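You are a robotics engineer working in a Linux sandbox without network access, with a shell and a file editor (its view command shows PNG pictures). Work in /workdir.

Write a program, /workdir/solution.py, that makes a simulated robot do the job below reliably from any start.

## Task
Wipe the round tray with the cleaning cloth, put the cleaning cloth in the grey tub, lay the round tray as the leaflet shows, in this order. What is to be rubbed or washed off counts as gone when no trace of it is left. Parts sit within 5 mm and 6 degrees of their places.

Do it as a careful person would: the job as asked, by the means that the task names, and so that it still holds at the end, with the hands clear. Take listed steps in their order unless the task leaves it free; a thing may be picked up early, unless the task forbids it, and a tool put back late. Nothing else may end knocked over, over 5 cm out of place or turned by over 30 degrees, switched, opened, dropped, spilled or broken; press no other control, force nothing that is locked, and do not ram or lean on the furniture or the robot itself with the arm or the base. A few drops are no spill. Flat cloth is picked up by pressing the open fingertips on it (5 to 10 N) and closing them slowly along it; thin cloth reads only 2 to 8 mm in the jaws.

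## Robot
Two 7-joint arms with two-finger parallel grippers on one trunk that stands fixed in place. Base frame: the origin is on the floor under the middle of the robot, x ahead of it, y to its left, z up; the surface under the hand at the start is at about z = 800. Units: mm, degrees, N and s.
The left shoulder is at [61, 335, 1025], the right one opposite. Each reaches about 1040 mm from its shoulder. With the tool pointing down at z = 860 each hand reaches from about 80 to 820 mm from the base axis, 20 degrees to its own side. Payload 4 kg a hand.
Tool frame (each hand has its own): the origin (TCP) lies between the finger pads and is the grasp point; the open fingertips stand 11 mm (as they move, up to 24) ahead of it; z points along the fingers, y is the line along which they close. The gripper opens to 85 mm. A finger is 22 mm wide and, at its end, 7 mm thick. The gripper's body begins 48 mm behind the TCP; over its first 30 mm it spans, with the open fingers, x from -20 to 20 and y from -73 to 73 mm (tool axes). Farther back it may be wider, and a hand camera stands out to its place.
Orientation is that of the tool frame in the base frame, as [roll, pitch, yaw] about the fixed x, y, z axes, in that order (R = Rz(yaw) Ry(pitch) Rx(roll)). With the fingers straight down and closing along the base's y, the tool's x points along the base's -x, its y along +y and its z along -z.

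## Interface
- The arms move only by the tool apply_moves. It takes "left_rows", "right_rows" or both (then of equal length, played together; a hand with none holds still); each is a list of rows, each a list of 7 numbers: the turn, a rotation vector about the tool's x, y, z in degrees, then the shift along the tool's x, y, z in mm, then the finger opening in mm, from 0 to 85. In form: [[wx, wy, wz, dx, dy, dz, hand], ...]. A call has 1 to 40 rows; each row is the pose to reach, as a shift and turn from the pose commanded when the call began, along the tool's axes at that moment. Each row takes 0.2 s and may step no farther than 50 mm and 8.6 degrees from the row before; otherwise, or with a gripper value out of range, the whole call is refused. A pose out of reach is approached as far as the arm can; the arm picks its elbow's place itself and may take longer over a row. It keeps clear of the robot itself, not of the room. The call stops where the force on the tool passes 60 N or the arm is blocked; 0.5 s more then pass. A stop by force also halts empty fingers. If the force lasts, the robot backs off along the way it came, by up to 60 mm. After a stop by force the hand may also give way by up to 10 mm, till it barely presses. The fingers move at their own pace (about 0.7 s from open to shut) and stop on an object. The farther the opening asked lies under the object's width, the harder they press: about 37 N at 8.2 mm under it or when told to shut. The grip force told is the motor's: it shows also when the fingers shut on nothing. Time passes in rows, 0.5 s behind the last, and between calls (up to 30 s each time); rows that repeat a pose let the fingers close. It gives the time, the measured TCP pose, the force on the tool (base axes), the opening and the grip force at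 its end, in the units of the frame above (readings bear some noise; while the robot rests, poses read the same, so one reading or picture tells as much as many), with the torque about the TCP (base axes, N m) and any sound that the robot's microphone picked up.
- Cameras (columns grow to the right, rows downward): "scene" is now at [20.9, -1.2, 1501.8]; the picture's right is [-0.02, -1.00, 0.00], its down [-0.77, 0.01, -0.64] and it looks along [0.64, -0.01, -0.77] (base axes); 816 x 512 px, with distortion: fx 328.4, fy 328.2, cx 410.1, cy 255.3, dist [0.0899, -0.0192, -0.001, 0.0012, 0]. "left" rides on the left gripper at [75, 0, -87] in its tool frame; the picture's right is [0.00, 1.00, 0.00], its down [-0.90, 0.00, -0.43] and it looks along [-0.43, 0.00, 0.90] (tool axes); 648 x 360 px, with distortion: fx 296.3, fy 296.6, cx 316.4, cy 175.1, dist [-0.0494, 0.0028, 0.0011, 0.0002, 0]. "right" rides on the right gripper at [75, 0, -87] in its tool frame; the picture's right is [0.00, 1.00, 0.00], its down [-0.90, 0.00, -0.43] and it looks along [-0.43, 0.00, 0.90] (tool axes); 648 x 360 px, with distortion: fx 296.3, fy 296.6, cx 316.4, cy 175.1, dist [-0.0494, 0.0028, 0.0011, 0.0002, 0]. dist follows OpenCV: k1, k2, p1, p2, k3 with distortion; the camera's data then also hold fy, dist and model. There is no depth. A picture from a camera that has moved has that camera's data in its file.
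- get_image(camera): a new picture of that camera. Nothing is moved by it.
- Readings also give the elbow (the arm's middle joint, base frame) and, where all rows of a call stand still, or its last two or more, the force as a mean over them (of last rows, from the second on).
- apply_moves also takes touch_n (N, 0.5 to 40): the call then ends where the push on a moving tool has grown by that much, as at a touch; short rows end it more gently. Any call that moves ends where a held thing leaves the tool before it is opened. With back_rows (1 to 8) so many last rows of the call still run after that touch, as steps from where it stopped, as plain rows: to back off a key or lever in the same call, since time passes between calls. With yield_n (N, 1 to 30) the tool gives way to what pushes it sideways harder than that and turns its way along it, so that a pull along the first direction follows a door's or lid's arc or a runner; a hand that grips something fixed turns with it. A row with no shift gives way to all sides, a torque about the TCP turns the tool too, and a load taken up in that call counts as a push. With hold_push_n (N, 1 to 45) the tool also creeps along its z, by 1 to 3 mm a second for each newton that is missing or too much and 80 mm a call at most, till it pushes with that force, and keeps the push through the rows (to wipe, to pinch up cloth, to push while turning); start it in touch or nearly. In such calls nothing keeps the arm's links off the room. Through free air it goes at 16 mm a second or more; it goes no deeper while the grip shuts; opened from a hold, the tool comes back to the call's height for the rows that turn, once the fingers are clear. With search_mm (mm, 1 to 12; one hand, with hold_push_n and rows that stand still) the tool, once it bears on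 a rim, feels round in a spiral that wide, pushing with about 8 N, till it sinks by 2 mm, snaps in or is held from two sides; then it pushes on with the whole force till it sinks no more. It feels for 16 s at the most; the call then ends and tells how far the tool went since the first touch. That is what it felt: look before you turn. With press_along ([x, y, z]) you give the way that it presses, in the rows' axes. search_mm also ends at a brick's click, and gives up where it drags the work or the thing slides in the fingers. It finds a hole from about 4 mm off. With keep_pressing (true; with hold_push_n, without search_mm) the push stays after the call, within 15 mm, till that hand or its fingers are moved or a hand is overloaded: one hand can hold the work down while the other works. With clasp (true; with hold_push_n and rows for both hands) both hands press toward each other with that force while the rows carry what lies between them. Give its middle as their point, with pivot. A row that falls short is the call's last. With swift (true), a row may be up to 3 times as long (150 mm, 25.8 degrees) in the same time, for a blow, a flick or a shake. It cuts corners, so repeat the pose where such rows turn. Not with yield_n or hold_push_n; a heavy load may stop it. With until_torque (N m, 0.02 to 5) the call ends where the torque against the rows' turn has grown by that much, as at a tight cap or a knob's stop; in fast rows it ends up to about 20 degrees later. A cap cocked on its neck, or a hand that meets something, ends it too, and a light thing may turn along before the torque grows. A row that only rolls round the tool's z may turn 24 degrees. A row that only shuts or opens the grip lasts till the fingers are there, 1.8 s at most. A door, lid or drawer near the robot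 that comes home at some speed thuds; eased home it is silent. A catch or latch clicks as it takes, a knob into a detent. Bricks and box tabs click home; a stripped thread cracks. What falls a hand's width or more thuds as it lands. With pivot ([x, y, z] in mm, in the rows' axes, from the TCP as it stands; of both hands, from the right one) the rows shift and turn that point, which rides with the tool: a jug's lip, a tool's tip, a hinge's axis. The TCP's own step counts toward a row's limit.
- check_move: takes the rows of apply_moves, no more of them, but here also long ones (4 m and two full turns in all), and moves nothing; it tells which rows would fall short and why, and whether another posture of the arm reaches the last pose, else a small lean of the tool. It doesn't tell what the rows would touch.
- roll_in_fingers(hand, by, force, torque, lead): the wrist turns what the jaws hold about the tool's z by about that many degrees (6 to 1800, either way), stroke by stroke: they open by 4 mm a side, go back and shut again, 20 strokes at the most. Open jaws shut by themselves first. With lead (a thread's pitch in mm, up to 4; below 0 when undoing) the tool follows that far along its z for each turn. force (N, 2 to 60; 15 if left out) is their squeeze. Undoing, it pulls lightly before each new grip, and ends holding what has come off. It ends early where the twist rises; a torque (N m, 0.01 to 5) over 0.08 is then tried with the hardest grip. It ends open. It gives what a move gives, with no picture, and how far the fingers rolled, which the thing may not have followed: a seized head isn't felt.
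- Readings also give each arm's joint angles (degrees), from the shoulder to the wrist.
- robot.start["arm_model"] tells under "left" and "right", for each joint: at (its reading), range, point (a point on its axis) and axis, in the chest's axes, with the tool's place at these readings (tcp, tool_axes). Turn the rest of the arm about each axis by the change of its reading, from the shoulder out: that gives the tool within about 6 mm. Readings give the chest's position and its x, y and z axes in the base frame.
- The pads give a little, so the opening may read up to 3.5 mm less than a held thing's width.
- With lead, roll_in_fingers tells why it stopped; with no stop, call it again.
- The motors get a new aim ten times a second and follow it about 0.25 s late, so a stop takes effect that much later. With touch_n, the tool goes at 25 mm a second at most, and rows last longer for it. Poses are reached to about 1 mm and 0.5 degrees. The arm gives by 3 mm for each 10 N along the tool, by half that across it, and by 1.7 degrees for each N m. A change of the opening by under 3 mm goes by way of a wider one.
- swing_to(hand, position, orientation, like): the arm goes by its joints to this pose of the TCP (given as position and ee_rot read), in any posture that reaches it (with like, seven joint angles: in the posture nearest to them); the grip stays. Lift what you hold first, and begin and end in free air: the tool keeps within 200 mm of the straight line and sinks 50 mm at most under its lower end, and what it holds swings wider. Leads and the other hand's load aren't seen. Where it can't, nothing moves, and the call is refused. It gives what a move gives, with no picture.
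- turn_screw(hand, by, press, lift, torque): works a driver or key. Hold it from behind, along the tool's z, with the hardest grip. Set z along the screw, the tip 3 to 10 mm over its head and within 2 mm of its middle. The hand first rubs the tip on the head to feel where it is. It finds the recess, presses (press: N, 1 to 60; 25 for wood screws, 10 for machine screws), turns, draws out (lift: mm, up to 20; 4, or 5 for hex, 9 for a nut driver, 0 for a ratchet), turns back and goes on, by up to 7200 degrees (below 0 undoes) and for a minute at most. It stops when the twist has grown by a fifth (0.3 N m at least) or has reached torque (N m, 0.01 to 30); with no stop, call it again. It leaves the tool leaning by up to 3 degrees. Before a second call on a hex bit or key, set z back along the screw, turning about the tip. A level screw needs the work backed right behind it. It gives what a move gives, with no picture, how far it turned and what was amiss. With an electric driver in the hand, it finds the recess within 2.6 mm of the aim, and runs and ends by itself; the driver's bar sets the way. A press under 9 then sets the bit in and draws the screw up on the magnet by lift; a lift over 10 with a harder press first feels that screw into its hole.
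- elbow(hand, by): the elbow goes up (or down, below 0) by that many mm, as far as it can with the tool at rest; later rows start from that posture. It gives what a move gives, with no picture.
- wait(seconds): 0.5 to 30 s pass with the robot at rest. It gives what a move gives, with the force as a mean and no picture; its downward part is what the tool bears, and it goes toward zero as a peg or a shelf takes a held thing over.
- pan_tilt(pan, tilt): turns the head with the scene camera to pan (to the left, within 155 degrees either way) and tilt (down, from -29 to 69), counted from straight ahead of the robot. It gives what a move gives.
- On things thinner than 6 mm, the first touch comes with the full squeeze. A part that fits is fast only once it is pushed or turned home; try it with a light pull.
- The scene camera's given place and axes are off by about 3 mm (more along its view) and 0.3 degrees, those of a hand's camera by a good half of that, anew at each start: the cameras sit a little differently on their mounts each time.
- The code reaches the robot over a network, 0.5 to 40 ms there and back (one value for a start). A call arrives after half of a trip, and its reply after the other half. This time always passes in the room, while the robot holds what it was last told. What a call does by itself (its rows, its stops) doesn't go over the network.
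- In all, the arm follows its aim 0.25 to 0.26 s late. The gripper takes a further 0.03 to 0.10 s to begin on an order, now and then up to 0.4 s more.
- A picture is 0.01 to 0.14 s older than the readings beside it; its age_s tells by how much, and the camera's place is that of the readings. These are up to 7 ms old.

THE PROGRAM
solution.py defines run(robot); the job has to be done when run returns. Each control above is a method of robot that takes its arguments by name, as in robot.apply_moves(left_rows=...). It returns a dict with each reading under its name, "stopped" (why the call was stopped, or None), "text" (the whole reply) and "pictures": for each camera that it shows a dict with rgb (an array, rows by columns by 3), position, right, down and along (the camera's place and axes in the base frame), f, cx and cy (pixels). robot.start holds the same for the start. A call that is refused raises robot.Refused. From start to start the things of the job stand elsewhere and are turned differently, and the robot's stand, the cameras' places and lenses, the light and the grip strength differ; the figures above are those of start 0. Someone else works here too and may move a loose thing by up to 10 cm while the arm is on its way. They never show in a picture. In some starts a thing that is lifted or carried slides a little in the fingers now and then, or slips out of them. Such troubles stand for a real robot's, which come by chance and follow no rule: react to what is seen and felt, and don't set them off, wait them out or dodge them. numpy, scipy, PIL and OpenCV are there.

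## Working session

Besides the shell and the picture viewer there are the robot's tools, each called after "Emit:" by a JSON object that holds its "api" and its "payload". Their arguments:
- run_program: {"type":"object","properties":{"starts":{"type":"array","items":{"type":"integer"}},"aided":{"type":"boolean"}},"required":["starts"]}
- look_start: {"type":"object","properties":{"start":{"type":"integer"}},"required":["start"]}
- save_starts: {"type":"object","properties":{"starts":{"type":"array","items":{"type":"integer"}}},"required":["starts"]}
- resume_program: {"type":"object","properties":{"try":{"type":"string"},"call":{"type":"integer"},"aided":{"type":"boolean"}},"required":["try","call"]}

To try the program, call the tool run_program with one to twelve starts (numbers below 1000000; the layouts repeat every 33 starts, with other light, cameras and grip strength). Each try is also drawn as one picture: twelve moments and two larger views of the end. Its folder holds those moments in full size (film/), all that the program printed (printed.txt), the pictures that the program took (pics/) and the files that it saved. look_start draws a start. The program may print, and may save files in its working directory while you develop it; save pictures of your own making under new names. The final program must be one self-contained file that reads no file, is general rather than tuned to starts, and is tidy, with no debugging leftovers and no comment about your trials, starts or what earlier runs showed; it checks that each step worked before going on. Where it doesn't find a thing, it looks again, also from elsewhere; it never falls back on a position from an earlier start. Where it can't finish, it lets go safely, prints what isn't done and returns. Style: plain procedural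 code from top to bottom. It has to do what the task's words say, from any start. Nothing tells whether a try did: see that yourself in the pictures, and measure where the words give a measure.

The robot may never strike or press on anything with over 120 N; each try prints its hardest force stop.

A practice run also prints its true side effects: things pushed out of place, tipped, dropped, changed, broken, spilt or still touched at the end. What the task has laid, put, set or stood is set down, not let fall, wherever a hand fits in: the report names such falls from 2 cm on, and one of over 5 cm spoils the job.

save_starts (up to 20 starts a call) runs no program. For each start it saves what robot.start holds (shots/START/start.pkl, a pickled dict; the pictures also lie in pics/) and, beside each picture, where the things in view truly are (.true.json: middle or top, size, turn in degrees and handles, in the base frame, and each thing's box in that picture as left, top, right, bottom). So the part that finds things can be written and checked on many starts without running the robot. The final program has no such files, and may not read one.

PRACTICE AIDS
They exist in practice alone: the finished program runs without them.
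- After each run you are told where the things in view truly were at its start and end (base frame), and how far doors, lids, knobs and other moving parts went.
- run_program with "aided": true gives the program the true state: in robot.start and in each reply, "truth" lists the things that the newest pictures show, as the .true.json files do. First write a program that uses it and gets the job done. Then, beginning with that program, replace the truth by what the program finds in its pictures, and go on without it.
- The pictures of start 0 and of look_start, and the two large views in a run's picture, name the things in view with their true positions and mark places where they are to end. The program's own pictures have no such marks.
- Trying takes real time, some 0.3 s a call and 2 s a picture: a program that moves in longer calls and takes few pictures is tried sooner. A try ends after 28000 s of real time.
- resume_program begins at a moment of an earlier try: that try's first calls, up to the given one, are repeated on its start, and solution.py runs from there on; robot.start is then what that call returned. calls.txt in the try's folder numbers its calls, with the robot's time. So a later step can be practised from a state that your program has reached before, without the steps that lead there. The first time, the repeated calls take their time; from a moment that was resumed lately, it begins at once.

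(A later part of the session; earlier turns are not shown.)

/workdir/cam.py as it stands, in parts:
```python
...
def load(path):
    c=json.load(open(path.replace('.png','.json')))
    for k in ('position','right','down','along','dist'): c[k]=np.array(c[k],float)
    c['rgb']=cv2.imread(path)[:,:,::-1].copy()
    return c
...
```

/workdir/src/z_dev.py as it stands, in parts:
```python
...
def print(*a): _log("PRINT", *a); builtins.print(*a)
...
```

```bash
cd /workdir && cat src/f_wipe.py src/g_lay.py
```

```text
# ---------------------------------------------------------------- wiping

def cloth_points(job, view, z):
    """Where the cloth shows on the level plane at height z: brighter than the round tray, or pinker than the rest."""
    grid, eye = plan_grid(job["tray"]["foot"] + [-130, 50, 0], (290, 240), 2), view["position"]
    colour = cv2.GaussianBlur(from_above(view, view["log"], grid, z), (0, 0), 0.8)
    free = from_above(view, view["free"], grid, z) > 0.9
    for part in job["parts"]:
        if part["kind"] == "lid":
            free &= beside(part, eye + (grid - eye) * (eye[2] - part["foot"][2] - 10) / (eye[2] - z)) > 8
    rim = beside(job["tray"], eye + (grid - eye) * (eye[2] - COUNTER - SHAPE["tray"][3]) / (eye[2] - z))
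    bright, pink = colour.max(axis=2), colour @ np.float32(PINK)
    pink = pink > np.median(pink[free & (rim > 5)]) + 0.085
    bright = bright > (np.percentile(bright[free & (rim < 0)], 35) + 0.45 if (free & (rim < 0)).any() else 0)
    cloth = free & np.where(rim < -8, bright, pink & (bright | (rim > 5)))
    cloth = cv2.morphologyEx(cloth.astype(np.uint8), cv2.MORPH_OPEN, np.ones((7, 7), np.uint8))
    count, labels = cv2.connectedComponents(cv2.dilate(cloth, np.ones((7, 7), np.uint8)))
    largest = np.bincount(labels[cloth > 0], minlength=count).argmax()
    return grid[(labels == largest) & (cloth > 0)]


def find_cloth(job):
    """The cloth's points, looked for on the round tray, at the tub and beside them."""
    for kind, shift in (("tray", (0, 0, 0)), ("tub", (30, 0, 0)), ("tray", (-170, 150, 0))):
        view = look_at(job, "right", job[kind]["foot"] + shift, 335)
        if not any(shift[1:]):
            job[kind] = follow(job[kind], view) or job[kind]
        points = cloth_points(job, view, COUNTER + 15)
        if len(points) > 900:
            return points
    raise RuntimeError("the cloth was not found")


def plan_pinch(job, points):
    """A pose and opening near the cloth's middle at which the fingers meet nothing else."""
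    middle, things = points.mean(axis=0), [job[kind] for kind in FLOOR] + job["parts"]
    spots = sorted(points[::23], key=lambda point: np.linalg.norm(point - middle))
    for spot, opening, heading in product([middle] + spots, (85, 55, 35), (0, 45, -45, 90, -90)):
        pose = np.r_[spot[:2], COUNTER + 8 + fingertip(opening), heading, 10]
        if in_reach("right", pose) and clearance(things, pose[:3] + hand_points(opening) @ tool_axes(pose).T) > 3:
            return pose, opening
    raise RuntimeError("the fingers cannot get at the cloth")


def holds_cloth(job):
    return job["right"]["opening"] == 0 and 1.5 < job["right"]["width"] < 45


def fetch_cloth(job):
    """Press the open fingertips on the cloth and close them slowly along it, unless it is in the hand already."""
    arm = job["right"]
    for _ in range(5):
        if holds_cloth(job):
            return
        if arm["opening"] == 0:
            let_go(job, "right", 60)
        pose, opening = plan_pinch(job, find_cloth(job))
        travel(job, "right", raised(pose, 50), opening)
        move(job, "right", [raised(pose, -8)], touch_n=4)
        for _ in range(6):
            if not set_opening(job, "right", *np.arange(arm["width"] - 4.7, 0, -4.7), 0, 0, 0, 0, hold_push_n=8):
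                break
        move(job, "right", [raised(arm["pose"], 30)], step=15, rest=1)
    if not holds_cloth(job):
        raise RuntimeError("the cloth could not be picked up")


def carry_cloth(job, pose):
    """Take the cloth to a pose, high enough for it to hang free on the way; false if it is lost."""
    arm = job["right"]
    over_tray = max(beside(job["tray"], arm["at"]), beside(job["tray"], pose[:3])) < 0
    height = max(pose[2], arm["at"][2], COUNTER + (60 if over_tray else 175 if arm["width"] > 9 else 260))
    for _ in range(3):
        stopped = move(job, "right", [at_height(arm["pose"], height), at_height(pose, height), pose], step=35, rest=2)
        if not stopped or not holds_cloth(job):
            return holds_cloth(job)
    raise RuntimeError(f"the cloth could not be carried ({stopped})")


def rub(job, rings):
    """Rub the cloth round the tray's floor in rings; false if it leaves the fingers."""
    arm, middle = job["right"], job["tray"]["foot"][:2] - [3, 0]
    if carry_cloth(job, np.r_[middle + [rings[0], 0], COUNTER + 62, 0, 20]):
        move(job, "right", [at_height(arm["pose"], COUNTER + 26)], touch_n=3)
    for index, radius in enumerate(rings):
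        if holds_cloth(job):
            angles = np.linspace(0, 2 * np.pi, max(9, int(radius * 0.23)) + 1) * (-1) ** index
            stops = [np.r_[middle + radius * np.array([np.cos(a), np.sin(a)]), arm["at"][2], 0, 20] for a in angles]
            move(job, "right", stops, step=30, hold_push_n=6, press_along=(-UP @ arm["axes"]).tolist())
    return holds_cloth(job)


def count_specks(job, view):
    """Count the small bright points on the tray's floor."""
    grid = plan_grid(job["tray"]["foot"], (128, 128), 0.7)
    flat, free = (from_above(view, image, grid, COUNTER + FLOOR["tray"]) for image in (mix(view, CONTRAST), view["free"]))
    floor = (free > 0.9) & (beside(job["tray"], grid) < -25)
    around = cv2.dilate(flat, cv2.circle(np.zeros((11, 11), np.uint8), (5, 5), 5, 1))
    specks = (flat - around > 0.06) & (around < np.median(flat[floor]) + 0.35) & floor
    return cv2.connectedComponents(specks.astype(np.uint8))[0] - 1


def tray_is_clean(job):
    """Look at the tray past both sides of the cloth in the hand."""
    specks = 0
    for x, y in ((-10, 105), (-10, -105), (-90, -105), (-90, 105)):
        pose = np.r_[job["tray"]["foot"] + [x, y, 235], 0, 25]
        pose[:3] -= tool_axes(pose) @ CAMERA
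        if not carry_cloth(job, pose):
            return False
        view = snap(job, "right")
        job["tray"] = follow(job["tray"], view) or job["tray"]
        specks += count_specks(job, view)
    return specks < 3


def wipe_tray(job):
    """Wipe until no speck shows; false if some still do."""
    for rings in ((25, 55, 80, 99, 92, 67, 40, 12), (10, 35, 62, 88, 102, 96, 75, 48)) * 3:
        fetch_cloth(job)
        if rub(job, rings) and tray_is_clean(job):
            return True
    return False


def lower_cloth(job):
    """Lay the cloth in the hand on the floor of the tub."""
    above = np.r_[job["tub"]["foot"][:2], COUNTER + 175, wrap(job["tub"]["yaw"] + 90, 180), 0]
    for _ in range(3):
        if not carry_cloth(job, at_height(above, max(above[2], job["right"]["at"][2]))):
            return
        job["tub"] = follow(job["tub"], snap(job, "right")) or job["tub"]
        above[:2], above[3] = job["tub"]["foot"][:2], wrap(job["tub"]["yaw"] + 90, 180)
        if np.linalg.norm((job["right"]["at"] - above[:3])[:2]) < 10:
            break
    move(job, "right", [at_height(above, job["right"]["at"][2]), at_height(above, COUNTER + 85)], step=25)
    move(job, "right", [at_height(above, COUNTER + 26)], touch_n=3)
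    let_go(job, "right", 60)


def cloth_to_tub(job):
    """Put the cloth in the tub, and again if any of it shows on or beyond the rim."""
    for _ in range(4):
        fetch_cloth(job)
        lower_cloth(job)
        if job["right"]["opening"] == 0:
            let_go(job, "right", 60)
        view = look_at(job, "right", job["tub"]["foot"], 280)
        job["tub"] = follow(job["tub"], view) or job["tub"]
        points = cloth_points(job, view, COUNTER + SHAPE["tub"][3])
        if len(points) > 600 and (beside(job["tub"], points) > -2).sum() < 10:
            return
    raise RuntimeError("the cloth does not lie inside the tub")


# ---------------------------------------------------------------- laying

def holds(job, hand):
    return job[hand]["load"] is not None and job[hand]["width"] > job[hand]["opening"] + 1.5


def check_around(job, hand, part):
    """Fit a part and its neighbours anew; false if one of them is no longer there."""
    view = look_closely(job, hand, part)
    if view is None:
        return False
    if part["kind"] == "soap":
        read_print(part, view)
    job["steel"] = refine(job["steel"], [view], (1.5, 1.5, 0, 0, 0, 0.4))
    for item in job["parts"]:
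        if item is not part and not on_tray(job, item) and in_view(view, item) > 0.7:
            near = beside(item, part["foot"]) < 100
            if not confirm(job, item if near else dict(item), view) and not job["just surveyed"]:
                return False
    return True


def pick_up(job, plan):
    """Grip the part of a plan; false if it has moved or is not in the fingers afterwards."""
    hand, part, grip = plan["hand"], plan["part"], plan["grip"]
    arm, overlap = job[hand], SHAPE[part["kind"]][3] - grip[4]
    travel(job, hand, raised(plan["take"], overlap + 25), plan["wide"])
    before = dict(part)
    if not confirm(job, part, snap(job, hand)) or max(apart(part, before), abs(askew(part, before))) > 5:
        return False
    take = grip_pose(part, grip, plan["take"][3] + askew(part, before), plan["take"][4])
    if move(job, hand, [raised(take, overlap + 8)], touch_n=4):
        return False
    settle(job, hand, raised(take, overlap + 8))
    move(job, hand, [take], touch_n=4)
    if arm["at"][2] < take[2] + 3:
        settle(job, hand, take)
    elif part["kind"] == "lid" and arm["at"][2] < take[2] + 9:
        part["foot"] = part["foot"] + (arm["at"][2] - take[2]) * UP
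    else:
        return False
    set_opening(job, hand, *[max(grip[2] - 12, 0)] * 3)
    if not max(grip[2] - 4.5, 1.5) < arm["width"] < grip[2] + 4:
        return False
    plan["take"], arm["load"] = arm["pose"].copy(), plan
    return True


def carry(job, plan, pose):
    """Lift the held part and take it to a pose; false if it is lost on the way."""
    hand, height = plan["hand"], plan["height"]
    for _ in range(3):
        if not holds(job, hand):
            return False
        height = max(height, job[hand]["at"][2])
        stopped = move(job, hand, [at_height(job[hand]["pose"], height), at_height(pose, height), pose], step=30, rest=1)
        if not stopped:
            return holds(job, hand)
        height += 25
    raise RuntimeError(f"the {plan['part']['kind']} could not be carried ({stopped})")


def held_part(job, plan):
    """Where the part in the fingers is now; the hand's camera shows whether it has slid."""
    arm, part = job[plan["hand"]], plan["part"]
    turn = arm["pose"][3] - plan["take"][3]
    gripped = thing(part["kind"], arm["at"] + about_z(turn) @ (part["foot"] - plan["take"][:3]), part["yaw"] + turn)
    view = snap(job, plan["hand"])
    rough = search(part["kind"], [view], gripped["foot"], (18, 18), gripped["foot"][2])[0]
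    if rough["score"] < 0.45:
        return gripped
    seen = refine(rough, [view], (1.5, 1.5, 3, 0, 0, 2))
    foot = seen["foot"] if seen["foot"][2] < gripped["foot"][2] - 2.5 else along_ray(seen, view, gripped["foot"][2])
    if np.linalg.norm(foot - gripped["foot"]) < 2.5:
        foot = (foot + gripped["foot"]) / 2
    return thing(part["kind"], foot, gripped["yaw"] + askew(seen, gripped))


def set_down(job, plan):
    """Carry the held part to its goal and lower it till it bears; false if it is lost or finds no seat."""
    hand, part, goal = plan["hand"], plan["part"], plan["goal"]
    arm, leeway = job[hand], 9 if support(job, goal) is None else 4
    move(job, hand, [raised(plan["take"], 15)], step=8)
    if not carry(job, plan, raised(plan["put"], 20)):
        return False
    for attempt in range(4):
        held = held_part(job, plan)
        turn = askew(goal, held)
        put = np.r_[goal["foot"] + about_z(turn) @ (arm["at"] - held["foot"]), arm["pose"][3] + turn, arm["pose"][4]]
        settle(job, hand, raised(put, 12))
        touched = move(job, hand, [raised(put, -9)], step=3, touch_n=3)
        error = arm["at"] - put[:3]
        if not holds(job, hand):
            return False
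        if touched and np.linalg.norm(error[:2]) < 1.8 + 0.4 * attempt and abs(error[2]) < leeway:
            part.update(foot=goal["foot"] + error * [1, 1, 0], yaw=goal["yaw"], tries=part["tries"] + on_tray(job, goal))
            return True
        move(job, hand, [at_height(arm["pose"], max(put[2], arm["at"][2]) + 14)], rest=1)
    return False


def put_back(job, hand):
    """Set a part that is still in the fingers down where it was taken."""
    plan = job[hand]["load"]
    if holds(job, hand) and carry(job, plan, raised(plan["take"], 25)):
        move(job, hand, [raised(plan["take"], -9)], step=3, touch_n=3)


def transfer(job, plan):
    """Carry out one plan; false if things have to be looked for again."""
    hand, part = plan["hand"], plan["part"]
    if not job[hand]["camera shift"].any():
        calibrate(job, hand)
    if not check_around(job, hand, part):
        return False
    plan = plan_transfer(job, hand, part, plan["goal"])
    if plan is None:
        return True
    plan["height"] = carry_height(job, plan) + plan["take"][2] - part["foot"][2]
    if not (pick_up(job, plan) and set_down(job, plan)):
        job["failed grips"].append(plan["take"])
        put_back(job, hand)
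        let_go(job, hand, plan["wide"])
        if on_tray(job, part):
            look_closely(job, hand, part)
        inspect_tray(job, look_at_tray(job))
        return False
    let_go(job, hand, plan["loose"])
    job["just surveyed"] = False
    view = look_closely(job, hand, part)
    return view is not None and (not on_tray(job, part) or inspect_tray(job, view))


def what_is_left(job):
    """The empty places of the leaflet's first unfinished stage, and the parts that are not in a place."""
    spare, first = list(job["parts"]), []
    for stage in LEAFLET:
        empty = []
        for kind, x, y in stage:
            goal = thing(kind, job["tray"]["foot"] + [x, y, 0], LEAFLET_YAW)
            if support(job, goal) is not None:
                goal["foot"] = 0.3 * goal["foot"] + 0.7 * support(job, goal)["foot"]
            goal["foot"][2] = level(job, goal)
            rest = [part for part in spare if part["kind"] != kind
                    or max(apart(part, goal), abs(askew(part, goal)) - 1) > min(2.6 + 0.5 * part["tries"], 4.6)]
            if len(rest) == len(spare):
                empty.append(goal)
            spare = rest
        first = first or empty
    return first, spare


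def lay_tray(job):
    """Lay the parts stage by stage, until a last look shows them all in their places."""
    measure_tray(job)
    setbacks = 0
    for _ in range(45):
        goals, spare = what_is_left(job)
        if goals:
            plan = plan_next(job, goals, spare)
            fine = plan is not None and transfer(job, plan)
            setbacks += 3 * (plan is None)
        else:
            fine = inspect_tray(job, look_at_tray(job))
            if fine and not what_is_left(job)[0]:
                return
        if not fine:
            setbacks += 1
            if setbacks > 14:
                break
            survey(job)
    raise RuntimeError("not in place: " + ", ".join(goal["kind"] for goal in what_is_left(job)[0]))


# ---------------------------------------------------------------- the job

def give_up(job):
    """Set down what the hands hold and take them clear."""
    for hand in SHOULDER:
        if holds(job, hand):
            put_back(job, hand)
        elif hand == "right" and holds_cloth(job):
            move(job, hand, [at_height(job[hand]["pose"], COUNTER + 26)], touch_n=3)
        let_go(job, hand, min(85, job[hand]["width"] + 15))
    for hand in SHOULDER:
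        park(job, hand)


def run(robot):
    job = {"robot": robot, "scene shift": np.zeros(3), "tray": None, "steel": None, "tub": None,
           "parts": [], "ruled out": [], "failed grips": [], "just surveyed": False}
    for hand, heading in (("left", -180), ("right", 180)):
        job[hand] = {"pose": np.array([0.0, 0, 0, heading, 0]), "opening": 85.0, "camera shift": np.zeros(3), "load": None}
    note(job, robot.start)
    left = ["wipe the round tray", "put the cloth in the grey tub", "lay the round tray"]
    try:
        park(job, "left")
        find_tray(job)
        survey(job)
        calibrate(job, "right")
        if not wipe_tray(job):
            print("Not done: specks still show on the round tray.")
        left.pop(0)
        cloth_to_tub(job)
        left.pop(0)
        lay_tray(job)
        left.pop(0)
        park(job, "right")
    except (RuntimeError, robot.Refused) as trouble:
        print(f"Not done: {'; '.join(left) or 'take the hands clear'} ({trouble}).")
        try:
            give_up(job)
        except (RuntimeError, robot.Refused) as trouble:
            print(f"The hands are not clear ({trouble}).")
```

```bash
cd /workdir && cat src/z_dev.py; cat summ.py errs.py sh.py off.py truth.py t4.py
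```

```text
# ================= development tail
import builtins, traceback, time as _t
_LOG = open("log.txt", "w")
np.set_printoptions(precision=1, suppress=True, linewidth=200)
_J = {}
def _s(x):
    if isinstance(x, dict) and "kind" in x:
        return f"<{x['kind']} {x['foot']} y{x['yaw']:.1f}" + (f" s{x['score']:.2f}" if 'score' in x else "") + (f" lean{x['lean'].as_rotvec(degrees=True)[:2]}" if 'lean' in x and x['lean'].magnitude() > .002 else "") + ">"
    if isinstance(x, dict) and "take" in x:
        return f"<plan {x['hand']} {_s(x['part'])}->{x['goal']['foot']} w{x['grip'][2]} take{x['take']} put{x['put']} c{x['clear']:.1f} wide{x['wide']}>"
    if isinstance(x, dict): return "."
    if isinstance(x, float): return f"{x:.2f}"
    if isinstance(x, (list, tuple)): return "[" + " ".join(_s(i) for i in x[:3]) + "]"
    return str(x)
def _log(*a): builtins.print("%6.1f" % _J.get("t", 0), *a, file=_LOG, flush=True)
def print(*a): _log("PRINT", *a); builtins.print(*a)
class _Proxy:
    def __init__(s, r): s.r = r; s.start = r.start; s.Refused = r.Refused; s.n = 0
    def __getattr__(s, name):
        def f(**k):
            r = getattr(s.r, name)(**k); s.n += 1; _J["t"] = r.get("time_s", _J.get("t", 0))
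            if name == "get_image": _log(f"  #{s.n} pic", k["camera"]); _J["truth"] = r.get("truth")
            elif name == "apply_moves":
                h = "left" if "left_rows" in k else "right"
                _log(f"  #{s.n} {h[0]} n{len(k[h + '_rows'])}", *[f"{a}={v}" for a, v in k.items() if "rows" not in a and a != "press_along"], np.array(r[h + "_position"]), "w", r[h + "_width"], "f", np.array(r[h + "_ft_force"]), "q", np.array(r[h + "_joint angles"]).round().astype(int), (r["stopped"] or "").replace("the force on the tool changed by as much as was asked", "TOUCH").split("; the comm")[0], *[f"{a}:{v}" for a, v in r.items() if "sound" in a or "heard" in a])
            else: _log(f"  #{s.n}", name, r.get("stopped"))
            return r
        return f
_K = {'coaster':'coaster','tooth beaker':'beaker','oblong soap dish':'dish','wrapped soap':'soap','cotton pad jar':'jar','jar lid':'lid','grey tub':'tub','steel service tray':'steel','round tray':'tray'}
def _tr(x):
    T = [t for t in _J.get("truth") or [] if x and _K.get(t["name"]) == x["kind"]]
    if not T: return ""
    t = min(T, key=lambda t: np.linalg.norm(np.array(t["centre"][:2]) - x["foot"][:2]))
    return f"{x['kind']} err {x['foot'] + UP * SHAPE[x['kind']][3] / 2 - t['centre']} tilt {t.get('tilt')}" + ("" if is_round(x["kind"]) else f" dyaw {wrap(x['yaw'] - t['yaw']):.1f}")
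def _wrap(name):
    g = globals()[name]
    def f(*a, **k):
        r = g(*a, **k)
        if name == "held_part":
            arm, pl = a[0][a[1]["hand"]], a[1]; tn = arm["pose"][3] - pl["take"][3]
            ex = thing(r["kind"], arm["at"] + about_z(tn) @ (pl["part"]["foot"] - pl["take"][:3]), pl["part"]["yaw"] + tn)
            _log("  EXP", _s(ex), _tr(ex), "FIT", _tr(r), "SLID", r["foot"] - ex["foot"], round(askew(r, ex), 1))
        if name == "follow" and r: _log("  CONF", _tr(r))
        if name == "measure_tray": _log("  MEAS", _s(a[0]["tray"]), _tr(a[0]["tray"]))
        if name in ("cloth_points", "find_cloth"): _log(name, len(r), r.mean(0) if len(r) else "", "tub", beside(a[0]["tub"], r).max() if len(r) else ""); return r
        if name == "look_closely": _log(name, _s(a[2]), "=>", r is not None); return r
        if name == "confirm" and r: _log("  CONF", _tr(a[1]))
        _log(name, *[_s(x) for x in a if not (isinstance(x, dict) and "robot" in x)], "=>", _s(r))
        if name == "calibrate": _log("  shift", a[0][a[1]]["camera shift"])
        if name == "survey": _log("  SURVEY", *[_s(p) for p in a[0]["parts"] + [a[0]["steel"], a[0]["tub"]]])
        return r
    globals()[name] = f
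for _n in _WRAP.split():
    if _n in globals(): _wrap(_n)
_run = run
def run(robot):
    try: _run(_Proxy(robot))
    except Exception: _log(traceback.format_exc()); builtins.print("CRASH")
import sys,re,glob
for d in sys.argv[1:]:
  for f in sorted(glob.glob(f'runs/{d}*/log.txt')):
    L=open(f).read().splitlines()
    print('==',f,L[-1][:7])
    n=0
    for l in L:
        m=re.search(r'#(\d+)',l)
        if m:n=m.group(1)
        s=l[7:].strip()
        if s.startswith('PRINT') or 'Traceback' in l or 'Error' in l: print('  ',l[:6],'#',n,s[:200])
        elif re.match(r'(look_closely|inspect_tray|pick_up|set_down) ',s) and s.endswith('False'): print('  ',l[:6],'#',n,s[:110],'False')
        elif s.startswith('survey'): print('  ',l[:6],'#',n,'survey')
        elif s.startswith('shift'): print('  ',l[:6],s)
        elif s.startswith('#') and re.search(r'\] [a-zA-Z]',s.split(' q ')[-1]) and 'TOUCH' not in s and 'touch_n' not in s: print('  ',l[:6],s[:60],'...',s.split('] ')[-1][:120])
import sys,re,glob,numpy as np,collections
np.set_printoptions(precision=1,suppress=True)
D=collections.defaultdict(list)
vec=lambda s:np.array(s.split(),float)
for d in sys.argv[1:]:
  for f in sorted(glob.glob(f'runs/{d}*/log.txt')):
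    T=[]
    for l in open(f):
        m=re.search(r'EXP .*> (\w+) err \[([^\]]*)\].*FIT \w+ err \[([^\]]*)\]',l)
        if m: D['EXP',m[1]].append(vec(m[2]));D['FIT',m[1]].append(vec(m[3]))
        m=re.search(r'CONF (\w+) err \[([^\]]*)\]',l)
        if m:
            D['CONF',m[1]].append(vec(m[2]))
            if m[1]=='tray':T.append(vec(m[2])[:2])
    print(f,*T)
for k in sorted(D):
    a=np.array(D[k]);print(k,len(a),'mean',a.mean(0),'sd',a.std(0),'max',np.abs(a).max(0))
import sys,cv2,glob,os,re
from mont import *
def picmap(r):
    ns=[int(m) for m in re.findall(r'#(\d+) pic',open(f'runs/{r}/log.txt').read())]
    F=sorted(glob.glob(f'runs/{r}/pics/*.png'));return dict(zip(ns,F[len(F)-len(ns):]))
if __name__=='__main__':
  ims=[]
  for a in sys.argv[2:]:
    r,ns=a.split(':');r=r.replace('_','_start');M=picmap(r)
    for n in ns.split(','):
        f=M[int(n)] if n[0]!='-' else list(M.values())[int(n)];im=cv2.imread(f)
        if 'scene' in f: im=im[100:460,130:778] if not os.environ.get('C') else im[100:460,260:660]
        elif os.environ.get('C'):im=im[:,120:520]
        ims.append(lab(im,f'{r[9:]} #{n}'))
  mont(ims,int(sys.argv[1]),'v/m.png',float(os.environ.get('S',1)))
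import glob,json,cv2,numpy as np,time,sys,os
from truth import truth
exec(open('src/a_head.py').read()+open('src/b_see.py').read())
np.set_printoptions(precision=1,suppress=True,linewidth=170)
def ld(f,width=85):
    c=json.load(open(f.replace('.png','.json')));c['rgb']=cv2.imread(f)[:,:,::-1].copy()
    tool=None
    if 'scene' not in f:
        a=np.radians(25.45);M=np.array([[0,1,0],[-np.cos(a),0,-np.sin(a)],[-np.sin(a),0,np.cos(a)]])
        R=np.array([c['right'],c['down'],c['along']]).T@M
        tool=dict(at=np.array(c['position'])-R@CAMERA,axes=R,width=width)
    v=make_view(c,tool);v['rgb']=c['rgb'];v['tool']=tool;return v
def pics(run,cam):return sorted(glob.glob(f'{run}/pics/*{cam}.png'))
import json,numpy as np
K={'coaster':'coaster','tooth beaker':'beaker','oblong soap dish':'dish','wrapped soap':'soap','cotton pad jar':'jar','jar lid':'lid','grey tub':'tub','steel service tray':'steel','round tray':'tray'}
def truth(s):
    o=[]
    for t in json.load(open(f'/workdir/shots/{s%33}/pics/000_scene.true.json'))['things']:
        if t['name'] in K:o.append(dict(kind=K[t['name']],p=np.array([*t['centre'][:2],t['foot_top_z'][0]]),yaw=t['yaw']))
    return o
from off import *
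exec(open('src/c_move.py').read()+open('src/d_plan.py').read())
import base
print=__builtins__.print
assert np.allclose(tool_axes([0,0,0,30,20]),base.ori(30,20))
for s in map(int,sys.argv[1:]):
    T=[thing(t['kind'],t['p'],t['yaw']) for t in truth(s)];t0=time.time()
    job={t['kind']:t for t in T if t['kind'] in FLOOR};job['parts']=[t for t in T if t['kind'] in GRIPS]
    spare=list(job['parts']);line=f'{s:2d} '
    for stage in LEAFLET:
        goals=[thing(k,job['tray']['foot']+[x,y,z+5],-90) for k,x,y,z in stage]
        for n in range(10):
            if not goals:break
            p=plan_next(job,goals,spare)
            if p is None:line+='FAIL ';break
            fin=any(p['goal'] is g for g in goals)
            line+=('' if fin else p['hand'][0].upper()+'>')+p['part']['kind'][:2]+('P' if p['grip'][2]<10 else '')+' t%d h%d/%d c%.0f|'%(p['take'][4],p['take'][3],p['put'][3],p['clear'])
            p['part'].update(p['goal'])
            if fin:goals=[g for g in goals if g is not p['goal']];spare=[x for x in spare if x is not p['part']]
    print(line,'%.0fs'%(time.time()-t0),flush=True)
```

```bash
cd /workdir && ls runs | tail -30; ls runs/015_start100; cat start0/pics/000_scene.true.json 2>/dev/null | head -c 3000; cat shots/0/pics/000_scene.true.json | python -c "
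import json,sys
for t in json.load(sys.stdin)['things']: print({k:v for k,v in t.items() if k!='box'})"
```

```text
010_start9
011_start0
011_start17
011_start2
011_start24
012_start0
012_start17
012_start2
012_start24
013_start24
014_start33
014_start37
014_start38
014_start41
014_start42
014_start44
014_start48
014_start52
015_start100
015_start101
015_start102
015_start105
015_start106
015_start109
015_start111
015_start112
015_start113
015_start115
015_start117
015_start48
calls.txt
film
film.png
log.txt
pics
printed.txt
solution.py
{'name': 'cleaning cloth', 'centre': [736.0, -196.0, 818.0], 'corners': [[800.0, -221.0, 821.0], [778.0, -133.0, 809.0], [685.0, -113.0, 807.0], [697.0, -291.0, 814.0]], 'top_z': 835.0}
{'name': 'round tray', 'centre': [742.0, -195.0, 815.0], 'size': [302.0, 302.0, 30.0], 'yaw': -90.0, 'tilt': 0, 'foot_top_z': [800.0, 830.0]}
{'name': 'cloth tub', 'top': [495.0, -261.0, 804.0], 'size': [204.0, 144.0], 'yaw': -89.0}
{'name': 'coaster', 'centre': [389.0, 30.0, 810.0], 'size': [63.0, 63.0, 12.0], 'yaw': -90.0, 'tilt': 0, 'foot_top_z': [804.0, 815.0]}
{'name': 'tooth beaker', 'centre': [481.0, 30.0, 848.0], 'size': [58.0, 57.0, 88.0], 'yaw': -90.0, 'tilt': 0, 'foot_top_z': [804.0, 892.0]}
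{'name': 'coaster', 'centre': [389.0, -60.0, 810.0], 'size': [63.0, 63.0, 12.0], 'yaw': -90.0, 'tilt': 0, 'foot_top_z': [804.0, 815.0]}
{'name': 'tooth beaker', 'centre': [481.0, -60.0, 848.0], 'size': [58.0, 57.0, 88.0], 'yaw': -90.0, 'tilt': 0, 'foot_top_z': [804.0, 892.0]}
{'name': 'oblong soap dish', 'centre': [571.0, 145.0, 806.0], 'size': [80.0, 56.0, 13.0], 'yaw': 77.0, 'tilt': 0, 'foot_top_z': [800.0, 813.0]}
{'name': 'wrapped soap', 'centre': [389.0, 113.0, 815.0], 'size': [60.0, 40.0, 22.0], 'yaw': -90.0, 'tilt': 0, 'foot_top_z': [804.0, 826.0]}
{'name': 'cotton pad jar', 'centre': [571.0, 325.0, 830.0], 'size': [54.0, 54.0, 60.0], 'yaw': -92.0, 'tilt': 0, 'foot_top_z': [800.0, 860.0]}
{'name': 'jar lid', 'centre': [481.0, 154.0, 819.0], 'size': [54.0, 54.0, 31.0], 'yaw': 119.0, 'tilt': 0, 'foot_top_z': [804.0, 835.0]}
{'name': 'steel service tray', 'centre': [435.0, 75.0, 807.0], 'size': [370.0, 200.0, 14.0], 'yaw': -90.0, 'tilt': 0, 'foot_top_z': [800.0, 814.0]}
{'name': 'grey tub', 'centre': [495.0, -261.0, 827.0], 'size': [210.0, 150.0, 55.0], 'yaw': -89.0, 'tilt': 0, 'foot_top_z': [800.0, 855.0]}
```

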